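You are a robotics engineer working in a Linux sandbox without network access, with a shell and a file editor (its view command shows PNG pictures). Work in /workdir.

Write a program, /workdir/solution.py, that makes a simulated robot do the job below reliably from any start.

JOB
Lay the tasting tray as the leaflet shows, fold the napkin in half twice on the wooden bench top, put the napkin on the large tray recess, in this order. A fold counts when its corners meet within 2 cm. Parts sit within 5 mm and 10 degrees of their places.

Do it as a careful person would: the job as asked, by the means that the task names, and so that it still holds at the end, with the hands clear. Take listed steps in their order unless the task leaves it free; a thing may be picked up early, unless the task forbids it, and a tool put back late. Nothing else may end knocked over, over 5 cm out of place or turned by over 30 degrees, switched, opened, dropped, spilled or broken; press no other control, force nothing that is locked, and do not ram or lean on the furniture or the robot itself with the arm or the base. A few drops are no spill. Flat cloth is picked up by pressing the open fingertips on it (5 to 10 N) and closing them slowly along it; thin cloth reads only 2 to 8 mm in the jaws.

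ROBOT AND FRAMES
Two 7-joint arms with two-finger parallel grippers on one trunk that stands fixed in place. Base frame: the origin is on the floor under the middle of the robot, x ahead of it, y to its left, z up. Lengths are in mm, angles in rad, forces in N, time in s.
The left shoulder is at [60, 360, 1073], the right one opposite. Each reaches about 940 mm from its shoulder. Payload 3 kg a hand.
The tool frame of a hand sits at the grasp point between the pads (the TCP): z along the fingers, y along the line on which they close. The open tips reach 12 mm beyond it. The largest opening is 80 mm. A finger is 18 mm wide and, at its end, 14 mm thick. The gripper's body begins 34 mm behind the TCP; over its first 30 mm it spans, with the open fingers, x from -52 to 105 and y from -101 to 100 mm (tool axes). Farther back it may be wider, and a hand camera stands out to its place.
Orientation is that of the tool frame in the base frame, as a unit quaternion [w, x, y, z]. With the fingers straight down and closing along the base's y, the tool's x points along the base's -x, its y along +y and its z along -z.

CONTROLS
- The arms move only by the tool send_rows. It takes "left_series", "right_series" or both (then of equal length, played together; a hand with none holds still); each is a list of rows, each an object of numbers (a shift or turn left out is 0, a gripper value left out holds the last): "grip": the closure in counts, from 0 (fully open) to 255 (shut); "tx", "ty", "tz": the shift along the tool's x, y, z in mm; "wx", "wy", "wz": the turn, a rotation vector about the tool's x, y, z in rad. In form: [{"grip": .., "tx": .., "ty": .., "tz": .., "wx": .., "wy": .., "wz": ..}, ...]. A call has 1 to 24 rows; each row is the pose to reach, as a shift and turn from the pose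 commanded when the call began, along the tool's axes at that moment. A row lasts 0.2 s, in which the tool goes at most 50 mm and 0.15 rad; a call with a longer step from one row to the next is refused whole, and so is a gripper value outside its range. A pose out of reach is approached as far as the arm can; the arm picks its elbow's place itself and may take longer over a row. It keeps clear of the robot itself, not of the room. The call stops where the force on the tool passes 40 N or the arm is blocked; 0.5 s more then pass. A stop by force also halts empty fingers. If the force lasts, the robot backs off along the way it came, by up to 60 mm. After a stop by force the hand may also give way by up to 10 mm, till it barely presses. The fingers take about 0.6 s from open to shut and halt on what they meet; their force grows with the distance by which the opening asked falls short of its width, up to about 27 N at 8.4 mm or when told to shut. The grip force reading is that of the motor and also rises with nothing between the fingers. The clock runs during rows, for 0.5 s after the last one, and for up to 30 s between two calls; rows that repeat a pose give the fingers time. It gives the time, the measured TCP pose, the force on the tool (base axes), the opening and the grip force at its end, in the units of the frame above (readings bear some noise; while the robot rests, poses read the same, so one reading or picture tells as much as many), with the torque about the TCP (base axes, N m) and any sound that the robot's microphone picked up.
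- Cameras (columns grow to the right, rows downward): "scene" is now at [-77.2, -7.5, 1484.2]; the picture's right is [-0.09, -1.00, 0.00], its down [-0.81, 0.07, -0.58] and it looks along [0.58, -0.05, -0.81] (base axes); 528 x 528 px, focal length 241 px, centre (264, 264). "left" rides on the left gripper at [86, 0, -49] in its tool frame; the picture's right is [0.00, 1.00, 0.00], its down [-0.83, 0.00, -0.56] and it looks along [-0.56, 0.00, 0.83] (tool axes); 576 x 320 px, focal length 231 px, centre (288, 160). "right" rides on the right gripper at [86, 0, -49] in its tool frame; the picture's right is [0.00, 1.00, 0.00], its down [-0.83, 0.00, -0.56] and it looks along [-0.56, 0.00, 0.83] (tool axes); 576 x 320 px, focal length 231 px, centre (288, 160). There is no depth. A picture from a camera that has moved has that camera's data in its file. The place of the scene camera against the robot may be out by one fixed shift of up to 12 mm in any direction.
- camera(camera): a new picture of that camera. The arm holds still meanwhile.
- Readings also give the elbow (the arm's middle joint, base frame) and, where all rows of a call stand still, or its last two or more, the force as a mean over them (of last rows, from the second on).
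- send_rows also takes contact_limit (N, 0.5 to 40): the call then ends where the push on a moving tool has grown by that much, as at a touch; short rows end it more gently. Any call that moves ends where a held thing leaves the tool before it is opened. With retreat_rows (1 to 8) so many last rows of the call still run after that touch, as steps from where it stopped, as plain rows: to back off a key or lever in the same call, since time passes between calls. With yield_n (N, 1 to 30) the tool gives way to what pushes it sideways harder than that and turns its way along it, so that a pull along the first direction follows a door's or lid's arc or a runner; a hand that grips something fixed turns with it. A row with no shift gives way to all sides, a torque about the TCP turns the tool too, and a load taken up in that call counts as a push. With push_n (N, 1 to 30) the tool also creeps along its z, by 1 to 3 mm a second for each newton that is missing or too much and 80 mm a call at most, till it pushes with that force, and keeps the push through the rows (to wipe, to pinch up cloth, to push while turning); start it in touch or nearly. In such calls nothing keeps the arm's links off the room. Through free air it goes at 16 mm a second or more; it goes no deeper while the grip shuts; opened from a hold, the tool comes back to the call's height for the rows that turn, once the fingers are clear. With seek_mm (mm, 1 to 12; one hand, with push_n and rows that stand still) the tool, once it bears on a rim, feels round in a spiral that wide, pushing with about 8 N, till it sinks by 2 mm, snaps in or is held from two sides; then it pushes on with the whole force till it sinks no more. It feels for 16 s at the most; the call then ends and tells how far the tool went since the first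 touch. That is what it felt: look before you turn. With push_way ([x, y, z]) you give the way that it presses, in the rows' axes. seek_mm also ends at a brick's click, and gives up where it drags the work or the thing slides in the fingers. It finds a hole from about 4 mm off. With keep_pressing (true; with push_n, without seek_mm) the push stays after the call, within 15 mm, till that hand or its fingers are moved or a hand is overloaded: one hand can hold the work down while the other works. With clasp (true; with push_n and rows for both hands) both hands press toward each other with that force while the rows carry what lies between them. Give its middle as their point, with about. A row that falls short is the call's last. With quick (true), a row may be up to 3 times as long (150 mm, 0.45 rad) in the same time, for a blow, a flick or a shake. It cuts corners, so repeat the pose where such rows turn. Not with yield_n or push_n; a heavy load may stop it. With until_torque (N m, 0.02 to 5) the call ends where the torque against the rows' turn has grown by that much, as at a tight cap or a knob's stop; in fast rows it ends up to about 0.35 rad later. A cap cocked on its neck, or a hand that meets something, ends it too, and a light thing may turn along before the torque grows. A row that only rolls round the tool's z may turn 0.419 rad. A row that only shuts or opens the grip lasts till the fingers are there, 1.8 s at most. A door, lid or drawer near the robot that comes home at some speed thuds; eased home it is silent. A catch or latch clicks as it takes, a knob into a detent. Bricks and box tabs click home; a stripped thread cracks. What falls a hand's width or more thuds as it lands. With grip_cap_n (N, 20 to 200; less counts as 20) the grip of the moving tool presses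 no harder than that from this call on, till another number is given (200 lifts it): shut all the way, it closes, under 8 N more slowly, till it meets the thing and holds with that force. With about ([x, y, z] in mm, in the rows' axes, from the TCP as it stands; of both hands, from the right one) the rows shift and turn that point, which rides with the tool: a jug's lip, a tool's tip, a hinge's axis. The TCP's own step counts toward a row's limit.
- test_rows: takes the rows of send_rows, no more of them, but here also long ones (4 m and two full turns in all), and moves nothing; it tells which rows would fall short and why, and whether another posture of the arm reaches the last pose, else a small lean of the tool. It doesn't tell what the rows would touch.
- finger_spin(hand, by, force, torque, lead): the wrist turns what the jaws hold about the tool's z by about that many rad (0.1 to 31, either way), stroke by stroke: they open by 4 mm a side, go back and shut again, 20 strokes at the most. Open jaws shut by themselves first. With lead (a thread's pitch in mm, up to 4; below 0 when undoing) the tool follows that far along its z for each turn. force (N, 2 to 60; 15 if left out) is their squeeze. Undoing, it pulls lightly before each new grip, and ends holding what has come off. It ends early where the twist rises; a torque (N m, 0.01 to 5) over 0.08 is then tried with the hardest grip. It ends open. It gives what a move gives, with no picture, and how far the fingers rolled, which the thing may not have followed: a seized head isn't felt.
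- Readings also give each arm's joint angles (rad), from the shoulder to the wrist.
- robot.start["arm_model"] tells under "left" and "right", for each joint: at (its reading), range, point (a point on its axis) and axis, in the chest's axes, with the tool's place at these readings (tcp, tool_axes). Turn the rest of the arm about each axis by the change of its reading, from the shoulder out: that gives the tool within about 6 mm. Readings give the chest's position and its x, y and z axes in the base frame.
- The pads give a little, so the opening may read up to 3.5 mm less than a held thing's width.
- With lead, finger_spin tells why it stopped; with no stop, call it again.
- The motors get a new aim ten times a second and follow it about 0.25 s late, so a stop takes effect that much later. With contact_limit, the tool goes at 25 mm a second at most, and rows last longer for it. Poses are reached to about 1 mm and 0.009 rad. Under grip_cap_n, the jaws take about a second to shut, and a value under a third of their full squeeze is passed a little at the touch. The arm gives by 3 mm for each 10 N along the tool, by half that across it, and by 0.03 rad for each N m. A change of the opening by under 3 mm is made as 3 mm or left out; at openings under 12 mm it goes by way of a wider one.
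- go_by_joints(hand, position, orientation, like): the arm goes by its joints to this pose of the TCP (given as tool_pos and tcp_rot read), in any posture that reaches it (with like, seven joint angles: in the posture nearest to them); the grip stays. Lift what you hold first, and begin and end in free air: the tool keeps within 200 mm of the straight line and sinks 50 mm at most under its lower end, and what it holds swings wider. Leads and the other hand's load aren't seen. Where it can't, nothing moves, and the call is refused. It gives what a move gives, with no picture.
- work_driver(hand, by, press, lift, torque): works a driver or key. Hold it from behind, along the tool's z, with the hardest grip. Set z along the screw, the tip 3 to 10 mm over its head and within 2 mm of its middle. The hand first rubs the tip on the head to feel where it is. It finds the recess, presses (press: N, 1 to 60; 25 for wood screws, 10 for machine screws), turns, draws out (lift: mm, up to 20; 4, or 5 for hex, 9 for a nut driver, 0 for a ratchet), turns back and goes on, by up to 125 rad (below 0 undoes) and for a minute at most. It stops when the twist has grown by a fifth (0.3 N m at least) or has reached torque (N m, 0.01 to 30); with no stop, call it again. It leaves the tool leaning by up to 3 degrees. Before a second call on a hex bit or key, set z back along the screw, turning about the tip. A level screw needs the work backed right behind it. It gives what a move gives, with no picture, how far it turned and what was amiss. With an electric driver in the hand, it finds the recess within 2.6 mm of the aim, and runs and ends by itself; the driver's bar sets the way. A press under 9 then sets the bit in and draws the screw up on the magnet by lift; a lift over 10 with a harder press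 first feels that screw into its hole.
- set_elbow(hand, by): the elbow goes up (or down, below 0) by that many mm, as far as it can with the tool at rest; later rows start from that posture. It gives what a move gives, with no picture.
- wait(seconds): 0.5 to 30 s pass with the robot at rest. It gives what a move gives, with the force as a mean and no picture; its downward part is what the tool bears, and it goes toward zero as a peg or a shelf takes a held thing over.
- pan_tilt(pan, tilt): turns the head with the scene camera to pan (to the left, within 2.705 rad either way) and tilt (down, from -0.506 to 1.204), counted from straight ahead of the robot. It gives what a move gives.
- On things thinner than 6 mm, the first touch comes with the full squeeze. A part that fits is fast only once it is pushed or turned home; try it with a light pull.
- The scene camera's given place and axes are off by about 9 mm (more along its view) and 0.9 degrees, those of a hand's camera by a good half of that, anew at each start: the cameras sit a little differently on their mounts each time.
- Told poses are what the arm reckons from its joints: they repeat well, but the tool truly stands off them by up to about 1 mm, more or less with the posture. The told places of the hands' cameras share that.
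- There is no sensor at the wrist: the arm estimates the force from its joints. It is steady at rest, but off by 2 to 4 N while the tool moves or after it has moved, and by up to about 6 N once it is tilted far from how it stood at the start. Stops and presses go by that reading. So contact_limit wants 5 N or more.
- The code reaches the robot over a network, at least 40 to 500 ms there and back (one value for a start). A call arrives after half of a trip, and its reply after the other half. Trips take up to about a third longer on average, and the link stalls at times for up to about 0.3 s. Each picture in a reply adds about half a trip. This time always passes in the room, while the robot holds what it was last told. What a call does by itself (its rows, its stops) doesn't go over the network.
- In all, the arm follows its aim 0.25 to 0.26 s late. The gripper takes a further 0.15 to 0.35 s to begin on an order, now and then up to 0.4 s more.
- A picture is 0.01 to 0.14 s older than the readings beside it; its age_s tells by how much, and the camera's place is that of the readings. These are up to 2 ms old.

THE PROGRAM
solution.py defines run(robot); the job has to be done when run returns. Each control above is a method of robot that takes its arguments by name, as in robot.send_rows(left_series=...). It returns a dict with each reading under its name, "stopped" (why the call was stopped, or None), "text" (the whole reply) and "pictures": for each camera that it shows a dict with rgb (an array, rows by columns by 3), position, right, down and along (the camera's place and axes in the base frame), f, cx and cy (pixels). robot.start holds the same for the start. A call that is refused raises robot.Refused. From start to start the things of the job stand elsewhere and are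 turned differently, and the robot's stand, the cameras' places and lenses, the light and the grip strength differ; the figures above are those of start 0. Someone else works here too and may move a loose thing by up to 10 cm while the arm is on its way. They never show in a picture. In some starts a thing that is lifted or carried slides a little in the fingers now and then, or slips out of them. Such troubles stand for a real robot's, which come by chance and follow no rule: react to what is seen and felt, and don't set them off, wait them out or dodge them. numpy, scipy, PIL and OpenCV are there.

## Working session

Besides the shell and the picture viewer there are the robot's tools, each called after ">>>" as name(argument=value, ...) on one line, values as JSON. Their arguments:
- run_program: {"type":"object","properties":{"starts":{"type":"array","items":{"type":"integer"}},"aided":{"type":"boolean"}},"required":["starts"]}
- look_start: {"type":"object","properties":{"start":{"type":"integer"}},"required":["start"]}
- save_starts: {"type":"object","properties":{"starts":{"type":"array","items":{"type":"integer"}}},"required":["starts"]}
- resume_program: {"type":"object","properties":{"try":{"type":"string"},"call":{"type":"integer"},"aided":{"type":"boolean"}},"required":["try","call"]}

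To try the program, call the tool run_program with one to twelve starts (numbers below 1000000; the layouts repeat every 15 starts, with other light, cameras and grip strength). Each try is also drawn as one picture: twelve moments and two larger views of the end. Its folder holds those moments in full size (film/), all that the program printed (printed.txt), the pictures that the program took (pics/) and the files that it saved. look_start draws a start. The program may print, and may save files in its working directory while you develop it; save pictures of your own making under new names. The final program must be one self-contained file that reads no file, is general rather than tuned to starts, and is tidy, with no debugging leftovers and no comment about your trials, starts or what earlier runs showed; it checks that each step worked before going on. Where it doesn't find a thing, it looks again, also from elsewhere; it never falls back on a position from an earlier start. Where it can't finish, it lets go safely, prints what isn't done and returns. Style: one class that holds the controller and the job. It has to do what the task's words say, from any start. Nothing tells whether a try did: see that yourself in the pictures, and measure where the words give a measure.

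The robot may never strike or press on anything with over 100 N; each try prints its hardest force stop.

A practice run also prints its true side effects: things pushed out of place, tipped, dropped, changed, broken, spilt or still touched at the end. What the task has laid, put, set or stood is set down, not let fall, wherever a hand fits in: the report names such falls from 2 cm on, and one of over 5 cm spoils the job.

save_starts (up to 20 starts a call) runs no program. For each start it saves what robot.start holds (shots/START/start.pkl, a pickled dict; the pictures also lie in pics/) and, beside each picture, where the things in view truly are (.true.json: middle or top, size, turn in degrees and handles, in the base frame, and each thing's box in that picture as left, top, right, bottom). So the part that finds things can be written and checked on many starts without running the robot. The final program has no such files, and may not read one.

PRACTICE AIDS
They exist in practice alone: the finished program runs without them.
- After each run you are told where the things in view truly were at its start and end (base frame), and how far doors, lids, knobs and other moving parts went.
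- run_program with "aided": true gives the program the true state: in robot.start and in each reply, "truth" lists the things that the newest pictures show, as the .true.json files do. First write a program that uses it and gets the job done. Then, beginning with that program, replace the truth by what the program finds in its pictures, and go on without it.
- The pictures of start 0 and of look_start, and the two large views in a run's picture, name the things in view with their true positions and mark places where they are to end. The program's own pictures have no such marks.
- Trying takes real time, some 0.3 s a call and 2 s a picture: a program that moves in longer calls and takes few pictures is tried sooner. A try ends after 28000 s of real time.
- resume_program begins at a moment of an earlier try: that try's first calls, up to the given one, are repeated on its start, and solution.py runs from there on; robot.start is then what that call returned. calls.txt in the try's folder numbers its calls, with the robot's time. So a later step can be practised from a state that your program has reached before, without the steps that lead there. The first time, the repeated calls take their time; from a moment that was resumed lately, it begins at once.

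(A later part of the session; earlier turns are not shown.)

```bash
cd /workdir/dev; cat p7_fold.py
```

```text
    # ------------------------------------------------------------------ spreading the napkin

    SIDE = 304.0
    # The napkin is drawn out aslant, as the right hand reaches only the near right of the free bench.
    LANE_YAW = -35.0

    def find_lane(self, view):
        """Chooses the stretch of bare bench on which the napkin is drawn out and folded."""
        cell = 2.0
        cells = self.grid(self.tray[:2] + [-400, 60], self.tray[:2] + [220, 860], cell, self.bench + 2)
        pixels = self.project(view, cells)
        seen = self.sample(view.clear, pixels) > 0.99
        rosy, cool, light = np.moveaxis(self.sample(self.tones(view), pixels), -1, 0)
        napkin = ndimage.binary_opening(self.sample(self.likeness(view, "napkin"), pixels) > 0.3, iterations=3)
        napkin = ndimage.binary_dilation(ndimage.binary_fill_holes(napkin), iterations=14)
        rough = np.abs(light - ndimage.median_filter(light, 15)) > 0.2
        taken = ((np.abs(rosy) > 0.07) | (np.abs(cool) > 0.13) | rough) & seen & ~napkin
        taken = self.ring_mean(taken.astype(np.float32), 0, 4) > 0.15
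        taken |= (np.abs(self.to_tray(cells)[..., :2]) < self.TRAY_HALF).all(-1) | (np.cumsum(seen, 0) == 0)
        crowding = np.clip(1 - ndimage.distance_transform_edt(~taken) * cell / 25, 0, 1).astype(np.float32)
        patch = self.grid((-250, -250), (251, 251), cell, 0.0) @ self.turn("z", self.LANE_YAW)
        needed = (patch[..., 0] > 0.15 * patch[..., 1] - 55) & (patch[..., 0] < 156) & (np.abs(patch[..., 1]) < self.SIDE / 2)
        cost = cv2.filter2D(crowding, -1, needed.astype(np.float32), borderType=cv2.BORDER_REPLICATE)
        far_right = cells[..., :2] + self.turn("z", self.LANE_YAW)[:2, :2] @ [self.SIDE / 2, -self.SIDE / 2]
        stretch = np.linalg.norm(far_right - self.forward("right", self.joints("right"))[2][1, :2], axis=-1)
        cost += 0.5 * cells[..., 0] + 0.3 * cells[..., 1] + 8 * np.maximum(stretch - 790, 0)
        row, column = np.unravel_index(np.argmin(cost), cost.shape)
        self.lane = Record(origin=cells[row, column, :2], yaw=self.LANE_YAW)

    def find_brink(self):
        """Measures the bench's front edge, and chooses the place on it in front of the free bench."""
        middle = self.from_tray((-170, 400, 0))[:2]
        for _ in range(3):
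            view = self.look_at("left", self.over_bench(middle, 0), 320, 0, -28, (0, 10))
            points = [] if view is None else self.brink_points(view, middle)
            if len(points) >= 3:
                slope = np.median([(a[0] - b[0]) / (a[1] - b[1]) for a, b in itertools.combinations(points, 2)])
                y = self.from_tray((0, self.TRAY_HALF[1], 0))[1] + 132
                self.brink = Record(origin=np.array([np.median([x + slope * (y - there) for x, there in points]), y]),
                                    yaw=-np.degrees(np.arctan(slope)))
                return
            middle = middle - [60, 0]
        raise self.Trouble("the bench's front edge is not in sight")

    def brink_points(self, view, middle):
        """Points of the bench's front edge: where the wood ends, on strips that run towards the robot."""
        cells = self.grid(middle + [-200, -140], middle + [100, 140], 1.0, self.bench)
        pixels = self.project(view, cells)
        bands = np.median(self.sample(self.tones(view), pixels).reshape(len(cells), -1, 40, 3), 2)
        seen = self.sample(view.clear, pixels).reshape(len(cells), -1, 40).min(2) > 0.99
        wood = (np.abs(bands[..., 0]) < 0.07) & (np.abs(bands[..., 1]) < 0.13) & seen
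        steps = np.linalg.norm(ndimage.gaussian_filter1d(bands * [3, 3, 1], 1.5, axis=0, order=1), axis=-1)
        rows = np.flatnonzero(ndimage.binary_opening(wood.mean(1) > 0.4, iterations=8))
        if len(rows) == 0 or rows[0] < 12:
            return []
        best = rows[0] - 12 + np.argmax(steps[rows[0] - 12:rows[0] + 13], 0)
        return [cells[row, 40 * band + 20, :2] for band, row in enumerate(best)
                if seen[row - 6, band] and wood[row + 6, band] and not wood[row - 6, band]]

    def spot(self, lane, along, across=0.0):
        """A point of a lane: along the way that the napkin is drawn out, and to the left of it."""
        return lane.origin + along * self.level(lane.yaw) + across * self.level(lane.yaw + 90)

    def along(self, lane, stations, span, across=0.0, step=14.0, **options):
        """Takes both hands through stations (along, height) of a lane, a span apart."""
        self.lead_pair([(self.spot(lane, along, across), height) for along, height in stations], lane.yaw, span,
                       step=step, **options)

    def survey_napkin(self):
        """The napkin's whole outline, seen from above with both hands out of the way."""
        self.take_turn("left")
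        self.set_gap("left", 80)
        if self.brink is None:
            self.find_brink()
        places = [self.from_tray((x, y, 0)) for x, y in ((-55, 430), (-120, 500), (-20, 260), (-150, 250))]
        outline = None
        while places:
            view = self.look_at("left", self.over_bench(places.pop(0), 0), 380, 0, -15, (0, 10, 20))
            if view is None:
                continue
            if self.lane is None:
                self.find_lane(view)
            last, outline = outline, self.napkin_outline(view) or outline
            if outline and (outline.sure.mean() > 0.97 or last):
                break
            if outline:
                places.insert(0, outline.points.mean(0) + [30, 0])
        if outline is None:
            raise self.Trouble("the napkin is not in sight")
        return outline

    def rim_hold(self, outline):
        """A place within the left hand's reach on the rim, a hand's width from one of the corners:
        best on a straight edge beside a square corner."""
        holds = []
        for corner, side in itertools.product(self.corners(outline), (-1, 1)):
            flaws = (self.crookedness(outline, corner.index + 8 * side, corner.index + 105 * side)
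                     + abs(corner.opening - 90) / 6 + min(corner.blunt, 12) / 2 + 20 * (not corner.sure))
            holds.append((flaws, self.corner_at(outline, (corner.index + 80 * side) % len(outline.points), (2, 20))))
        for _, hold in sorted(holds, key=lambda entry: entry[0]):
            if self.pinching_pose("left", *self.aim_at(hold, (0, 180)), self.PINCH_GAP):
                return hold
        return self.farthest_corner(outline, [-1, 0])

    def take_two_corners(self, outline):
        """Gets two neighbouring corners into the hands. Hung from its rim, the napkin has a corner lowest; hung
        from the rim and that corner, it has a neighbour of it lowest, which is drawn onto the bench and pinched."""
        if not self.pinch(left=self.aim_at(self.rim_hold(outline), (0, 180))):
            raise self.Trouble("the pinch at the napkin's rim caught nothing")
        yaw = float(np.clip(self.yaw_of("left"), -170, 70))
        self.lift_clear("left")
        self.lead(25, left=[((outline.points.mean(0) + self.spot(self.lane, 70)) / 2, 360, yaw),
                            (self.spot(self.brink, 90, -30), 570, yaw)])
        self.call("wait", seconds=1.5)
        self.catch_tip()
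        length, stances = self.span(), ((-yaw, 0), (90, 30))
        self.along(self.brink, [(70, 340)], length - 60, 10, step=20, stances=((-yaw, 0), (80, 75)))
        self.along(self.brink, [(60, 340)], length - 40, 10, stances=stances)
        span = self.stretch(length + 50)
        self.call("wait", seconds=1.0)
        self.along(self.brink, [(-55, 330), (-55, 130), (60, 110)], span, 20, step=18, stances=stances)
        self.lead_pair([(self.spot(self.brink, 265, 10), 110)], -8, span - 5, stances, step=14)
        self.lead(left=[(self.spot(self.brink, 290, min(span / 2 - 30, 130)), 40, yaw)])
        self.release("left")
        self.take_corners((230, -15), left=(self.spot(self.brink, 95, 20), 0))

    def put_napkin_down(self):
        """Draws the napkin onto the bench, however it is held, and takes the hands off it."""
        holder = next((hand for hand in self.HANDS if self.has_cloth(hand)), None)
        self.release(*(hand for hand in self.HANDS if hand != holder))
        if holder:
            self.take_turn(holder)
            here, yaw = self.pose(holder)[0], float(np.clip(self.yaw_of(holder), -120, 120))
            far = 290 if holder == "left" else 220
            stations = [(here, max(here[2] - self.bench, 300)), (self.spot(self.brink, 10, 20), 440),
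                        (self.spot(self.brink, 40, 20), 300), (self.spot(self.brink, far, 20), 110),
                        (self.spot(self.brink, far, 20), 40)]
            self.follow({holder: [self.reaching(holder, self.over_bench(point, height), yaw) for point, height in stations]},
                        step=22)
            self.release(holder)

    # ------------------------------------------------------------------ folding the napkin

    def near_corners(self, outlines, yaw):
        """The left and the right corner of the edge that is nearest to one who faces this way."""
        if not all(outlines):
            raise self.Trouble("the napkin is not in sight")
        return [self.farthest_corner(outline, -self.level(yaw - 45 * side)) for outline, side in zip(outlines, (1, -1))]

    def trailing_corners(self, span):
        """Swings the held edge back over the half that lies on the lane, and looks at the two corners of that half."""
        for stations in ([(145, 140), (105, 128), (65, 98)], [(35, 75)]):
            self.along(self.lane, stations, span)
            corners = self.near_corners([self.napkin_outline(self.shoot(hand)) for hand in self.HANDS], self.LANE_YAW)
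            if all(corner.sure for corner in corners):
                break
        return corners

    def draw_out(self):
        """Lets the napkin hang from both hands and lays its lower half on the lane.
        Returns that half's corners and the span at which the held edge is just taut."""
        self.lift_clear(*self.HANDS)
        self.along(self.lane, [(20, 240), (-60, 330)], 222, step=18)
        span = self.stretch(self.SIDE)
        self.along(self.lane, [(-60, 330)], span)
        self.call("wait", seconds=1.0)
        far = 175.0
        self.along(self.lane, [(-45, 300), (65, 240), (far, 160)], span)
        corners = self.trailing_corners(span)
        short = (self.lane.origin - corners[1].tip) @ self.level(self.LANE_YAW)
        if short > 12:
            self.along(self.lane, [(105, 128), (145, 140), (min(far + short, 212), 160)], span)
            corners = self.trailing_corners(span)
        return corners, span

    def lay_corners(self, tips, span):
        """Lays the two held corners down flat with their tips at these points. The pinches have gathered the edge
        between them, so the hands move apart as they open."""
        yaws = self.heading(tips[0] - tips[1]) - 90 + np.array([-45, 45])
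        ends = [tip + self.PINCH_DEPTH * self.level(yaw) for tip, yaw in zip(tips, yaws)]
        spread = self.unit(ends[0] - ends[1]) * max(np.linalg.norm(ends[0] - ends[1]) - span, 0) / 2
        back = 18 * self.level(yaws.mean())
        self.lead(8, **{hand: [(start + back, 62, yaw), (start, 32, yaw)]
                        for hand, start, yaw in zip(self.HANDS, (ends[0] - spread, ends[1] + spread), yaws)})
        self.unpinch(left=spread, right=-spread)

    def turn_over(self, corners, span):
        """Lays the held edge down short of the two lower corners and takes those instead.
        Tells whether they were clean."""
        edge = max((corner.tip - self.lane.origin) @ self.level(self.LANE_YAW) for corner in corners)
        edge = float(np.clip(edge, -20, 45))
        self.along(self.lane, [(105, 128), (150, 135), (edge + 170, 110), (edge + 130, 85)], span)
        self.lay_corners([self.spot(self.lane, edge + 75, side * (span / 2 + 18)) for side in (1, -1)], span)
        return self.take_corners((175, -5), left=(corners[0].tip, self.LANE_YAW - 45),
                                 right=(corners[1].tip, self.LANE_YAW + 45))

    def first_fold(self, outline):
        """Opens the napkin, lays one half on the lane and the corners of the other half on its corners. The corners
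        that come out of the heap are held askew, so the napkin is turned end over end till it is held by clean ones."""
        self.take_two_corners(outline)
        held_cleanly = False
        for _ in range(5):
            corners, span = self.draw_out()
            width = np.linalg.norm(corners[0].tip - corners[1].tip)
            if held_cleanly and all(corner.clean for corner in corners) and abs(width - self.SIDE) < 14:
                return self.lay_corners([corner.tip for corner in corners], span)
            if width < 240 or span < 200:
                break
            held_cleanly = self.turn_over(corners, span)
        raise self.Trouble("the napkin does not lie flat on the bench")

    OVERHANG = 30.0

    def strip_at_brink(self):
        """The strip as it hangs over the bench's front edge: a lane from the edge along its middle, and its length on it."""
        view = self.look_at("left", self.over_bench(self.spot(self.brink, 130, 45), 0), 330, 0, -15)
        outline = view and self.napkin_outline(view)
        if not outline:
            raise self.Trouble("the napkin is not in sight")
        inside = outline.points[(outline.points - self.brink.origin) @ self.level(self.brink.yaw) > 8]
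        shape = self.rectangle(Record(points=inside, area=outline.area))
        yaw = self.wrap(shape.yaw, 180)
        reach = (shape.middle - self.brink.origin) @ self.level(self.brink.yaw) / np.cos(np.radians(yaw - self.brink.yaw))
        strip = Record(origin=shape.middle - reach * self.level(yaw), yaw=yaw)
        return strip, self.far_end(outline, strip)

    def far_end(self, outline, strip):
        """How far along its lane the middle of a strip ends."""
        along, across = ((outline.points[outline.sure] - strip.origin) @ self.turn("z", strip.yaw)[:2, :2]).T
        ends = along[(np.abs(across - 25) < 35) & (along > 200)]
        if len(ends) < 15:
            raise self.Trouble("the napkin's far end is not in sight")
        return float(np.median(ends))

    def slide_to_brink(self, outline):
        """Slides the strip till one end hangs a little over the bench's front edge."""
        shape = self.rectangle(outline)
        middle, yaw = shape.middle, self.wrap(shape.yaw - 20, 180) + 20
        for _ in range(3):
            self.shove("left", middle - 50 * self.level(yaw), yaw - 90,
                       self.spot(self.brink, self.SIDE / 2 - self.OVERHANG - 50, 45), self.brink.yaw - yaw)
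            strip, length = self.strip_at_brink()
            if abs(self.SIDE - length - self.OVERHANG) < 6 and abs(strip.yaw - self.brink.yaw) < 5:
                return strip, length
            middle, yaw = self.spot(strip, length - self.SIDE / 2), strip.yaw
        raise self.Trouble("the napkin could not be slid to the bench's edge")

    def second_fold(self, outline):
        """Takes the overhanging end of the strip by its faces, so that both layers are held, and lays it on the other end."""
        strip, length = self.slide_to_brink(outline)

        def station(along, height, roll):
            """The pose with the fingertips there, rolled less if it is out of reach."""
            tips = self.over_bench(self.spot(strip, along, 20), height)
            poses = [(tips - self.TIP * rot[:, 2], rot)
                     for rot in (self.facing(strip.yaw - 90, 0, roll + extra) for extra in (0, 6, 12, 18))]
            return next((pose for pose in poses if self.posture("left", *pose) is not None), poses[0])

        self.set_gap("left", 70)
        if not (self.jump("left", *station(-100, 115, 60)) and self.line("left", *station(-63, -3, 75))
                and self.line("left", *station(-7, -3, 75), step=4, contact_limit=8)):
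            raise self.Trouble("the left hand was stopped on its way to the bench's edge")
        self.set_gap("left", 0, rows=5)
        # A taut arc about the new crease peels the half off the bench without sliding the other half.
        arc = [station(*([length - self.SIDE / 2, 0] + radius * self.level(180 - angle)), roll) for angle, radius, roll in (
            (25, 124, 55), (55, 126, 30), (90, 134, 0), (120, 132, -12), (148, 128, -12))]
        if not (self.has_cloth("left") and self.follow({"left": arc}, step=10) and self.has_cloth("left")):
            raise self.Trouble("the napkin's end did not stay in the fingers")
        outline = self.napkin_outline(self.shoot("left"))
        if not outline:
            raise self.Trouble("the napkin is not in sight")
        end = self.far_end(outline, strip) - (self.SIDE - length) + 2
        self.line("left", *station(end, 11, 0), step=6)
        self.set_gap("left", 70, rows=4)
        self.rise("left")

    # ------------------------------------------------------------------ putting the napkin on the tray

    def square_at(self, point, hand, yaw, height):
        """The folded napkin's rectangle, seen from close by."""
        view = self.look_at(hand, self.over_bench(point, height), 250, yaw, -10, (0, 10, 20, 30))
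        outline = view and self.napkin_outline(view, height)
        if not outline:
            raise self.Trouble("the napkin is not in sight")
        self.track_tray(view)
        return outline

    def carry_napkin(self, outline):
        """Turns the folded napkin so that its last crease faces the tray, and draws it by that crease into the recess."""
        square = self.rectangle(outline)
        start = self.spot(self.brink, 130, 25)
        self.shove("left", square.middle, -45, start, 90 - self.wrap(square.yaw, 90))
        outline = self.square_at(start, "left", 0, 4)
        square = self.rectangle(outline)
        yaw = self.wrap(square.yaw, 90) - 90
        local = (outline.points - square.middle) @ self.turn("z", yaw)[:2, :2]
        crease = local[np.abs(local[:, 1]) < 12, 0].max()
        self.take_turn("right")
        if not any(self.pinch(36, right=(square.middle + (crease - depth) * self.level(yaw), yaw - np.arange(0, 41, 10)))
                   for depth in (9, 14)):
            raise self.Trouble("the pinch at the folded napkin caught nothing")
        self.lift_clear("right", height=42)
        self.lead(8, right=[(self.from_tray((x, y, 0)), height, self.tray[3] + turn) for x, y, height, turn in (
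            (15, 175, 42, -70), (3, 80, 40, -90), (0, 36, 36, -90))])
        self.unpinch(36, self.TRAY_BASE, right=np.zeros(2))

    def centre_napkin(self):
        """Slides the napkin to the middle of the recess and squares it up there."""
        for _ in range(4):
            outline = self.square_at(self.seat_of_napkin(), "right", 0, self.TRAY_BASE + 4)
            square, goal = self.rectangle(outline), self.seat_of_napkin()
            askew = self.wrap(square.yaw - self.tray[3], 90)
            if not self.is_folded(outline, self.SIDE / 2):
                raise self.Trouble("the napkin has come unfolded")
            if np.linalg.norm(goal - square.middle) < 3 and abs(askew) < 5:
                return
            near = -30 * self.level(self.tray[3])
            self.shove("right", square.middle + self.turn("z", askew)[:2, :2] @ near, self.tray[3] + askew / 2, goal + near, -askew,
                       self.TRAY_BASE)
        raise self.Trouble("the napkin is not in the middle of the recess")

    def seat_of_napkin(self):
        return self.from_tray((*self.HOLLOWS["napkin"][:2], 0))[:2]

    def is_folded(self, outline, long):
        shape = self.rectangle(outline)
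        return -14 < shape.long - long < 22 and -14 < shape.short - self.SIDE / 2 < 18 and shape.fill > 0.85

    def do_napkin(self):
        folds = 0
        for _ in range(self.ROUNDS):
            try:
                outline = self.survey_napkin()
                if folds == 2 and self.is_folded(outline, self.SIDE / 2):
                    self.carry_napkin(outline)
                    self.centre_napkin()
                    return
                if folds == 1 and self.is_folded(outline, self.SIDE):
                    self.second_fold(outline)
                    folds = 2
                else:
                    folds = 0
                    self.first_fold(outline)
                    folds = 1
            except self.Trouble as trouble:
                self.note(trouble)
                self.put_napkin_down()
        raise self.Trouble("the napkin could not be folded")

    ROUNDS = 5
```

```bash
cd /workdir/dev; cat p0_head.py p1_motion.py; cat e_log.py e_cloth.py e_q.py
```

```text
"""Lays the tasting tray, spreads and folds the napkin, and puts it in the large recess.

Lengths are in mm and angles in degrees, in the robot's base frame unless said otherwise.
"""
import itertools
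from types import SimpleNamespace as Record

import cv2
import numpy as np
from scipy import ndimage
from scipy.optimize import least_squares
from scipy.spatial import cKDTree
from scipy.spatial.transform import Rotation


class TastingJob:
    """The controller of both arms, what the cameras find, and the steps of the job."""

    class Trouble(Exception):
        """A step did not go as planned."""

    HANDS = ("left", "right")
    UP = np.array([0.0, 0.0, 1.0])
    CAMERA_IN_TOOL = np.array([86.0, 0.0, -49.0])
    TIP = 12.0
    WRIST_SENSE = {"left": 1, "right": -1}
    EASY_POSTURE = np.array([0.0, 0.2, 0.0, 1.9, 0.0, 1.1, 0.0])

    def __init__(self, robot):
        self.robot = robot
        self.state = robot.start
        self.model = robot.start["arm_model"]
        self.mount = {hand: np.zeros(6) for hand in self.HANDS}
        self.wood = {}
        self.tray = None
        self.loose = {}
        self.laid = {}
        self.lane = None
        self.brink = None

    # ------------------------------------------------------------------ geometry

    @staticmethod
    def turn(axis, degrees):
        """The rotation matrix about an axis, given as a letter or a vector."""
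        axis = np.eye(3)["xyz".index(axis)] if isinstance(axis, str) else np.asarray(axis, float)
        return cv2.Rodrigues(axis / np.linalg.norm(axis) * np.radians(degrees))[0]

    @classmethod
    def facing(cls, yaw=0.0, pitch=0.0, roll=0.0):
        """A tool orientation. At zero the fingers point down and the camera is on the robot's side;
        pitch swings the fingers away from the camera, roll swings them along the closing line."""
        return cls.turn("z", yaw) @ cls.turn("y", -pitch) @ cls.turn("x", roll) @ np.diag([-1.0, 1.0, -1.0])

    @staticmethod
    def unit(vector):
        vector = np.asarray(vector, float)
        return vector / np.maximum(np.linalg.norm(vector, axis=-1, keepdims=True), 1e-9)

    @staticmethod
    def wrap(degrees, period=360.0):
        return (degrees + period / 2) % period - period / 2

    @staticmethod
    def heading(vector):
        return float(np.degrees(np.arctan2(vector[1], vector[0])))

    # ------------------------------------------------------------------ kinematics

    def forward(self, hand, angles):
        """The tool's pose at these joint angles, and a point and the axis of each joint."""
        arm = self.model[hand]
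        rot, shift = np.eye(3), np.array(self.state["chest position"], float)
        points, axes = np.zeros((7, 3)), np.zeros((7, 3))
        for i in range(7):
            point, axis = np.array(arm["point"][i]), np.array(arm["axis"][i])
            points[i], axes[i] = rot @ point + shift, rot @ axis
            rot = rot @ cv2.Rodrigues(axis * (angles[i] - arm["at"][i]))[0]
            shift = points[i] - rot @ point
        return rot @ np.array(arm["tcp"]) + shift, rot @ np.array(arm["tool_axes"]).T, points, axes

    def posture(self, hand, place, rot, seed=None):
        """Joint angles with the elbow up that reach a pose well inside the limits, or None."""
        low, high = np.array(self.model[hand]["range"]).T + np.array([[0.1], [-0.1]])
        low[3] = 0.62
        if seed is None:
            starts = [np.r_[self.EASY_POSTURE[:6], wrist] for wrist in np.linspace(low[6], high[6], 7)[1::2]]
            starts.sort(key=lambda q: -np.trace(self.forward(hand, q)[1].T @ rot))
        else:
            starts = [np.array(seed, float)]
        pull = np.array([0.0, 0.0, 1.0, 0.0, 0.5, 0.0, 0.0])
        for angles in starts[:2]:
            for step in range(60):
                here, frame, points, axes = self.forward(hand, angles)
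                error = np.r_[(place - here) / 300, cv2.Rodrigues(rot @ frame.T)[0].ravel()]
                if step > 12 and np.linalg.norm(error) < 0.002:
                    return angles
                jacobian = np.r_[np.cross(axes, here - points).T / 300, axes.T]
                stuck = ((angles <= low) | (angles >= high)) & ((jacobian.T @ error > 0) == (angles >= high))
                jacobian[:, stuck] = 0
                inverse = jacobian.T @ np.linalg.inv(jacobian @ jacobian.T + 0.002 * np.eye(6))
                change = inverse @ error
                if step < 12:
                    change -= 0.3 * (np.eye(7) - inverse @ jacobian) @ (pull * angles)
                angles = np.clip(angles + change * min(1.0, 0.5 / (np.abs(change).max() + 1e-9)), low, high)
        return None

    # ------------------------------------------------------------------ moving

    def pose(self, hand):
        w, x, y, z = self.state[hand + "_tcp_rot"]
        return np.array(self.state[hand + "_tool_pos"], float), Rotation.from_quat([x, y, z, w]).as_matrix()

    def gap(self, hand):
        return float(self.state[hand + "_finger_gap"])

    def joints(self, hand):
        return np.array(self.state[hand + "_joint angles"], float)

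    def call(self, control, **arguments):
        """Runs a control, keeps its readings and tells whether it ran to its end."""
        self.state = getattr(self.robot, control)(**arguments)
        return not self.state["stopped"]

    @staticmethod
    def counts(gap):
        return float(np.clip(255 * (1 - gap / 80), 0, 255))

    def elbow_drift(self, hand):
        """Along straight moves the elbow drifts to the side, where it may meet the trunk."""
        angles = self.joints(hand)
        return abs(angles[2] * np.sin(angles[1]))

    def follow(self, paths, step=38.0, swing=0.12, **options):
        """Takes one or both hands through lists of poses, in step with each other, and tells whether they
        got to the end. A pose is (place, orientation) or (place, orientation, finger gap)."""
        trail = {hand: [] for hand in paths}
        last = {hand: self.pose(hand) for hand in paths}
        for poses in zip(*paths.values()):
            legs = {hand: (np.asarray(pose[0], float) - last[hand][0],
                           Rotation.from_matrix(last[hand][1].T @ pose[1]).as_rotvec())
                    for hand, pose in zip(paths, poses)}
            count = 1 + int(max(max(np.linalg.norm(d) / step, np.linalg.norm(w) / swing) for d, w in legs.values()))
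            for hand, pose in zip(paths, poses):
                (place, rot), (shift, spin) = last[hand], legs[hand]
                trail[hand] += [(place + shift * t, rot @ cv2.Rodrigues(spin * t)[0], *pose[2:])
                                for t in np.arange(1, count + 1) / count]
                last[hand] = (np.asarray(pose[0], float), pose[1])
        total = len(next(iter(trail.values())))
        for batch in np.array_split(np.arange(total), -(-total // 22)):
            series = {}
            for hand in paths:
                if not options and self.elbow_drift(hand) > 0.35:
                    self.call("set_elbow", hand=hand, by=150)
                place, rot = self.pose(hand)
                rows = []
                for index in batch:
                    there, frame, *gap = trail[hand][index]
                    values = np.r_[rot.T @ (there - place), Rotation.from_matrix(rot.T @ frame).as_rotvec()]
                    rows.append(dict(zip(("tx", "ty", "tz", "wx", "wy", "wz"), values.tolist())))
                    if gap:
                        rows[-1]["grip"] = self.counts(gap[0])
                series[hand + "_series"] = rows
            if not self.call("send_rows", **series, **options):
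                return False
            for hand in paths:
                (place, rot), (there, frame, *_) = self.pose(hand), trail[hand][batch[-1]]
                if np.linalg.norm(there - place) > 10 or Rotation.from_matrix(rot.T @ frame).magnitude() > 0.1:
                    return False
        return True

    def line(self, hand, place, rot=None, **options):
        """A straight move; tells whether it ran to its end."""
        return self.follow({hand: [(place, self.pose(hand)[1] if rot is None else rot)]}, **options)

    def settle(self, hand, place, rot, within=0.5):
        """Takes out what is left of the error after a move."""
        for _ in range(3):
            here, frame = self.pose(hand)
            if np.linalg.norm(place - here) < within and Rotation.from_matrix(frame.T @ rot).magnitude() < 0.007:
                return
            self.line(hand, place, rot, step=10)

    def set_gap(self, hand, gap, rows=1, **options):
        gaps = np.linspace(self.gap(hand), gap, rows + 1)[1:]
        return self.call("send_rows", **{hand + "_series": [{"grip": self.counts(g)} for g in gaps]}, **options)

    def jump(self, hand, place, rot):
        """A move by the joints through free air, into the posture with the elbow up."""
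        place = np.asarray(place, float)
        angles = self.posture(hand, place, rot)
        if angles is None:
            return False
        x, y, z, w = Rotation.from_matrix(rot).as_quat().tolist()
        try:
            return self.call("go_by_joints", hand=hand, position=place.tolist(), orientation=[w, x, y, z],
                             like=angles.tolist())
        except self.robot.Refused:
            return False

    def hand_boxes(self, gap):
        """The fingers, body and camera as boxes (low corner, high corner) in the tool's frame."""
        boxes = [((-52, -101, -140), (45, 101, -34)), ((0, -32, -140), (106, 32, -34))]
        for top, end, thick in ((-6, self.TIP, 14), (-12, -6, 18), (-18, -12, 22), (-34, -18, 30)):
            boxes += [((-10, gap / 2, top), (10, gap / 2 + thick, end)), ((-10, -gap / 2 - thick, top), (10, -gap / 2, end))]
        return np.array(boxes, float)

    def hand_depth(self, rot, gap=80.0, boxes=slice(None)):
        """How far the lowest point of the hand lies below the TCP."""
        low, high = np.moveaxis(self.hand_boxes(gap)[boxes], 1, 0)
        return float(np.maximum(-low * rot[2], -high * rot[2]).sum(1).max())

    def clearance(self, place, rot, gap, points):
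        """The least distance from the hand to any of the points; below zero where one is inside it."""
        if len(points) == 0:
            return np.inf
        low, high = np.moveaxis(self.hand_boxes(gap), 1, 0)
        local = ((points - place) @ rot)[:, None]
        outside = np.maximum(low - local, local - high)
        return float((np.linalg.norm(np.maximum(outside, 0), axis=-1) + np.minimum(outside.max(-1), 0)).min())

    def crowds(self, hand, place, rot):
        """Whether a hand at this pose would come too close to the other one."""
        there, frame = self.pose("right" if hand == "left" else "left")
        points = np.array([point for low, high in self.hand_boxes(80)[:3]
                           for point in itertools.product(*np.linspace(low, high, 5).T)])
        return self.clearance(place, rot, 80, there + points @ frame.T) < 15

    def travel(self, hand, place, rot):
        """Takes an empty hand to a pose, passing above all that stands on the bench."""
        place = np.asarray(place, float)
        if self.posture(hand, place, rot) is None or self.crowds(hand, place, rot):
            return False
        here, frame = self.pose(hand)
        ceiling = (self.bench if self.tray is not None else place[2] - 300) + 85
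        floor = ceiling + max(self.hand_depth(rot), self.hand_depth(frame))
        spin = self.posture(hand, place, rot, self.joints(hand))
        near = (spin is not None and np.linalg.norm(place - here) < 250 and self.elbow_drift(hand) < 0.3
                and np.abs(spin - self.joints(hand)).max() < 1.2)
        floor += 0 if near else 35
        above = [np.r_[point[:2], max(point[2], floor)] for point in (here, place)]
        if near:
            return self.follow({hand: [(above[0], frame), (above[1], rot), (place, rot)]})
        if here[2] < floor - 1:
            self.line(hand, above[0], frame)
        if not self.jump(hand, above[1], rot):
            return False
        return above[1][2] < place[2] + 1 or self.line(hand, place, rot)

    def park(self, hand):
        """Takes a hand out of the other one's way."""
        home = np.array([430.0, 450.0 if hand == "left" else -450.0, 1030.0])
        if np.linalg.norm(self.pose(hand)[0] - home) > 20 and not self.travel(hand, home, self.facing()):
            self.follow({hand: [(np.r_[self.pose(hand)[0][:2], home[2]], self.pose(hand)[1]), (home, self.facing())]})

    def take_turn(self, hand):
        self.park("right" if hand == "left" else "left")



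import pickle, traceback, time, os
np.set_printoptions(precision=1, suppress=True, linewidth=170)
class Dev(TastingJob):
    out = None
    def log(self, *a):
        if Dev.out is None: Dev.out = open('log.txt', 'w')
        print('%.0f' % self.state['clock'], *a, file=Dev.out, flush=True)
    def shoot(self, hand):
        o = self.robot.camera(camera=hand)
        v = self.as_view(hand, o['pictures'][hand], self.pose(hand), self.gap(hand))
        v.truth = o.get('truth', [])
        self.last_truth = v.truth
        self.shots = getattr(self, 'shots', [])
        import inspect
        tag = '/'.join(f.function for f in inspect.stack()[1:5] if f.function not in ('look_at', 'wrapped', 'run', '<listcomp>', '<module>', '_run_code', '_run_module_as_main'))
        v.index = len(self.shots)
        self.shots.append(dict(hand=hand, pic=o['pictures'][hand], tool=v.tool, gap=v.gap, truth=v.truth, tag=tag, clock=self.state['clock'],
                               tray=None if self.tray is None else self.tray.copy(), other=self.pose('left' if hand == 'right' else 'right')))
        nap = [t for t in v.truth if t['name'] == 'napkin']
        if nap and getattr(self, 'show_napkin', False): self.log('   shot', v.index, hand, tag, np.array(nap[0]['own_corners']).astype(int).tolist(), nap[0]['lies_open'])
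        return v
    def call(self, control, **a):
        ok = super().call(control, **a)
        if not ok: self.log('  STOP', self.state['stopped'][:70].replace('the force on the tool','F').replace('stopped in ','').replace('changed by as much as','chg'), 'z', [(round(float(self.pose(h)[0][2]),1), self.state[h+'_force']) for h in self.HANDS if h+'_series' in a])
        extra = [x for x in self.state['text'].split('\n') if not x.startswith(('left', 'right', 'chest', 'head', 'clock', 'stopped'))]
        extra = [x for x in extra if x.strip() and 'stops so far' not in x and 'picture' not in x]
        if extra: self.log('  TEXT', str(extra)[:160])
        return ok
    def truth_of(self, part):
        key = {'cake': 'petit', 'fork': 'fork', 'card': 'card'}[part.kind]
        c = part.place + (27 * part.rot[:, 0] if part.kind == 'fork' else -4.4 * part.rot[:, 2] if part.kind == 'card' else 0)
        T = [t for t in self.last_truth if key in t['name']]
        if not T: return ''
        t = min(T, key=lambda t: np.linalg.norm(t['centre'] - c))
        return 'err %s yaw %.0f tilt %s/%.0f' % (c - t['centre'], self.wrap(self.heading(part.rot[:, 0]) - t['yaw'] - 90, 90), t['tilt'], np.degrees(np.arccos(min(1, part.rot[2, 2]))))
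    def inspect(self, slot):
        p = super().inspect(slot); self.log('inspect', slot, p.place, '%.2f' % p.support, self.truth_of(p)); return p
    def search_for(self, slot):
        self.log('search', slot); super().search_for(slot)
    def pick(self, slot, hand, plan):
        ok = super().pick(slot, hand, plan)
        self.log('pick', slot, hand, ok, 'cost %.1f' % plan.cost, plan.hold[0], 'pitch %.0f' % np.degrees(np.arcsin(plan.hold[1][2, 0])), 'lean', plan.lean, 'gap', self.gap(hand), self.state[hand + '_grasp_force']); return ok
    def put_down(self, slot, hand, plan, relay):
        h = plan.hold[0].copy()
        try: r = super().put_down(slot, hand, plan, relay)
        except self.Trouble as e: self.log('TROUBLE', e); raise
        if np.abs(h - plan.hold[0]).max() > 1: self.log('  HOLD changed', slot, h, plan.hold[0])
        return r
    def route(self, slot, hand, hold, place, rot):
        t = time.process_time(); w = super().route(slot, hand, hold, place, rot)
        top = max(p[2] for p, _ in w) - self.bench - hold[0][2] - self.STANCE[self.loose[slot].kind]
        self.log('  route', slot, len(w), 'top %.0f' % top, 'HIGH' if top > 45 else '', 'cpu %.1f' % (time.process_time() - t)); return w
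    def carry(self, slot, hand, hold, place, rot):
        try: super().carry(slot, hand, hold, place, rot)
        finally:
            if 'truth' in self.robot.start:
                self.shoot(hand); self.log('  carried', slot, self.gap(hand), self.truth_of(self.held_part(hand, self.loose[slot], hold)))
    def set_gap(self, hand, gap, rows=1, **k):
        if gap == 14 and 'truth' in self.robot.start:
            self.shoot(hand); t=[t for t in self.last_truth if 'card' in t['name']]
            if t: self.log('  card before release', self.to_tray(t[0]['centre']), t[0]['tilt'], self.to_tray(self.pose(hand)[0]))
        return super().set_gap(hand, gap, rows, **k)
    def follow(self, paths, **k):
        ok = super().follow(paths, **k)
        if not ok and not self.state['stopped']: self.log('  SHORT', {h: (self.pose(h)[0], p[-1][0], self.joints(h)) for h, p in paths.items()})
        return ok
    def measure_seated(self, slot, views):
        part, ok = super().measure_seated(slot, views)
        self.log('seated', slot, ok, part.place - self.seat(slot).place, '%.2f' % part.support, self.truth_of(part)); return part, ok
    def dump(self):
        pickle.dump(dict(shots=getattr(self, 'shots', []), mount=self.mount, tray=self.tray, wood=self.wood, laid=self.laid, extra=getattr(self, 'extra', None), model=self.model, more=getattr(self, 'more', {})), open('dump.pkl', 'wb'))


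class Cl(Dev):
    show_napkin = False
    def note(self, t): self.log('NOTE', t)
    def own(self):
        nap = [t for t in getattr(self, 'last_truth', []) if t['name'] == 'napkin']
        return np.array(nap[0]['own_corners'], float) if nap else None
    def held_corner(self, hand):
        C = self.own()
        if C is None: return ''
        d = np.linalg.norm(C - self.pose(hand)[0], axis=1); k = np.argsort(d)
        return 'c%d@%.0f' % (k[0], d[k[0]]) + (' c%d@%.0f' % (k[1], d[k[1]]) if d[k[1]] < 70 else '')
    def snap(self, tag):
        if 'truth' not in self.robot.start and not getattr(self, 'aided', False): return
        o = self.robot.camera(camera='scene')
        self.more = getattr(self, 'more', {}); self.scenes = getattr(self, 'scenes', [])
        self.scenes.append((tag, self.state['clock'], o['pictures']['scene'], o.get('truth', [])))
        if any(t['name'] == 'napkin' for t in o.get('truth', [])): self.last_truth = o['truth']
        self.extra = self.scenes
    def pinch(self, *a, **aims):
        ok = super().pinch(*a, **aims)
        for hand in aims:
            self.shoot(hand)
        self.log('pinch', *['%s y%.0f p%.0f gap %.1f %s;' % (h[0], self.yaw_of(h), np.degrees(np.arcsin(-self.pose(h)[1][2, 0])), self.gap(h), self.held_corner(h)) for h in aims])
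        return ok
    def touch_down(self, poses):
        super().touch_down(poses)
        self.log('touch', [(round(self.pose(h)[0][2] - p[2], 1), self.state[h + '_force'][2]) for h, (p, R) in poses.items()])
    def farthest_corner(self, o, way):
        c = super().farthest_corner(o, way); C = self.own()
        t = '' if C is None else 'c%d@%.0f' % (np.argmin(np.linalg.norm(C[:, :2] - c.tip, axis=1)), np.linalg.norm(C[:, :2] - c.tip, axis=1).min())
        self.log('corner', c.tip.round(), '%.0f open %.0f blunt %.0f' % (self.heading(c.inward), c.opening, c.blunt), c.sure, c.clean, t); return c
    def hanging_shape(self):
        S = super().hanging_shape(); C = self.own(); p = S[S[:, 2] < S[:, 2].min() + 4].mean(0); top = self.pose('left')[0]
        self.log('hangs', (p - top).round(), '' if C is None else (C[np.argsort(C[:, 2])[:2]] - p).round().tolist()); return S
    def catch_tip(self):
        super().catch_tip(); self.shoot('right')
        self.log('caught', self.gap('right'), 'y%.0f' % self.yaw_of('right'), self.held_corner('right'))
    def stretch(self, most):
        a = self.span(); s = super().stretch(most); self.log('stretch %.0f -> %.0f of %.0f' % (a, s, most), np.array(self.state['left_force'][:2])); return s
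    def find_lane(self, view):
        super().find_lane(view); self.log('lane', self.lane.origin, self.brink.origin, '%.1f' % self.brink.yaw); self.more = dict(getattr(self, 'more', {}), lane=self.lane.origin, brink=self.brink.origin)
    def call(self, control, **a):
        if 'contact_limit' in a and self.lane is not None:
            return TastingJob.call(self, control, **a)
        q = self.joints(a['hand']) if control == 'set_elbow' else None
        ok = super().call(control, **a)
        if q is not None: self.log('elbow', a['hand'][0], q[:3], self.joints(a['hand'])[:3])
        if control == 'wait' and self.lane is not None:
            self.snap('hang'); self.log('hung', *[(h[0], self.gap(h), self.held_corner(h)) for h in self.HANDS if self.has_cloth(h)])
        return ok
    def lane_xy(self, d): return (np.asarray(d)[..., :2] @ self.turn('z', self.LANE_YAW)[:2, :2]).round()
    def corner_list(self, lane=None):
        C = self.own(); lane = lane or self.lane
        if C is None: return ''
        L = np.c_[(C[:, :2] - lane.origin) @ self.turn('z', lane.yaw)[:2, :2], C[:, 2] - 740].round().astype(int)
        return ' '.join('%d,%d,%d' % tuple(c) for c in L)
    def pairs(self, n):
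        C = self.own()
        return '' if C is None else np.sort(np.linalg.norm(C[:, None] - C, axis=-1)[np.triu_indices(4, 1)])[:n].round().astype(int)
    def is_folded(self, o, long):
        r = self.rectangle(o); ok = super().is_folded(o, long)
        self.log('MARK folded', int(long), ok, '%.0fx%.0f fill %.2f' % (r.long, r.short, r.fill), self.pairs(2 if long > 200 else 6)); return ok
    def final(self):
        self.take_turn('left'); self.set_gap('left', 80)
        v = self.look_at('left', self.from_tray((0, 102, 0)), 330, 0, 0, (0, 10, 20, 30))
        t = [t for t in v.truth if t['name'] == 'napkin']
        if t: self.log('MARK final', (self.to_tray(t[0]['centre']) - [0, 102.3, 0]).round(), self.pairs(6))
    def take_two_corners(self, *a):
        self.log('STEP take_two_corners'); return super().take_two_corners(*a)
    def second_fold(self, *a):
        self.log('STEP second_fold'); super().second_fold(*a); self.snap('f2'); self.log('MARK f2 done', self.corner_list(self.strip))
    def strip_at_brink(self):
        s, n = super().strip_at_brink(); self.strip = s; self.log('MARK strip', s.origin, '%.1f len %.0f' % (s.yaw, n), self.corner_list(s)); return s, n
    def far_end(self, o, s):
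        n = super().far_end(o, s)
        if self.has_cloth('left'): self.log('MARK far %.0f' % n, 'gap', self.gap('left'), self.corner_list(s))
        return n
    def carry_napkin(self, *a):
        self.log('STEP carry_napkin'); return super().carry_napkin(*a)
    def square_at(self, *a):
        o = super().square_at(*a); r = self.rectangle(o)
        self.log('MARK square', (self.to_tray(np.r_[r.middle, 0])[:2] - [0, 102.3]).round(), '%.0f %.0fx%.0f' % (self.wrap(r.yaw - self.tray[3], 90), r.long, r.short), self.pairs(6), 'tray', self.tray[[0, 1, 3]]); return o
    def lay_corners(self, tips, span):
        super().lay_corners(tips, span); self.snap('released')
        self.log('MARK laid', self.lane_xy(np.array(tips) - self.lane.origin).astype(int).tolist(), 'span %.0f' % span, self.corner_list())
    def trailing_corners(self, span):
        c = super().trailing_corners(span); self.log('MARK trailing', self.lane_xy(np.array([k.tip for k in c]) - self.lane.origin).astype(int).tolist(), ''.join('FT'[bool(k.clean)] for k in c), self.corner_list()); return c


def run(robot):
    j = Cl(robot)
    try:
        for view in j.calibrate():
            j.note_parts(view)
        for slot in j.CAKES + ("card",):
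            if slot not in j.loose: j.search_for(slot)
        for slot in j.CAKES + ("card",):
            if j.to_tray(j.loose[slot].place)[1] > 225: j.lay(slot)
        j.log('LAID')
        j.do_napkin()
        j.final()
    except Exception:
        j.log(traceback.format_exc())
    j.dump()
```

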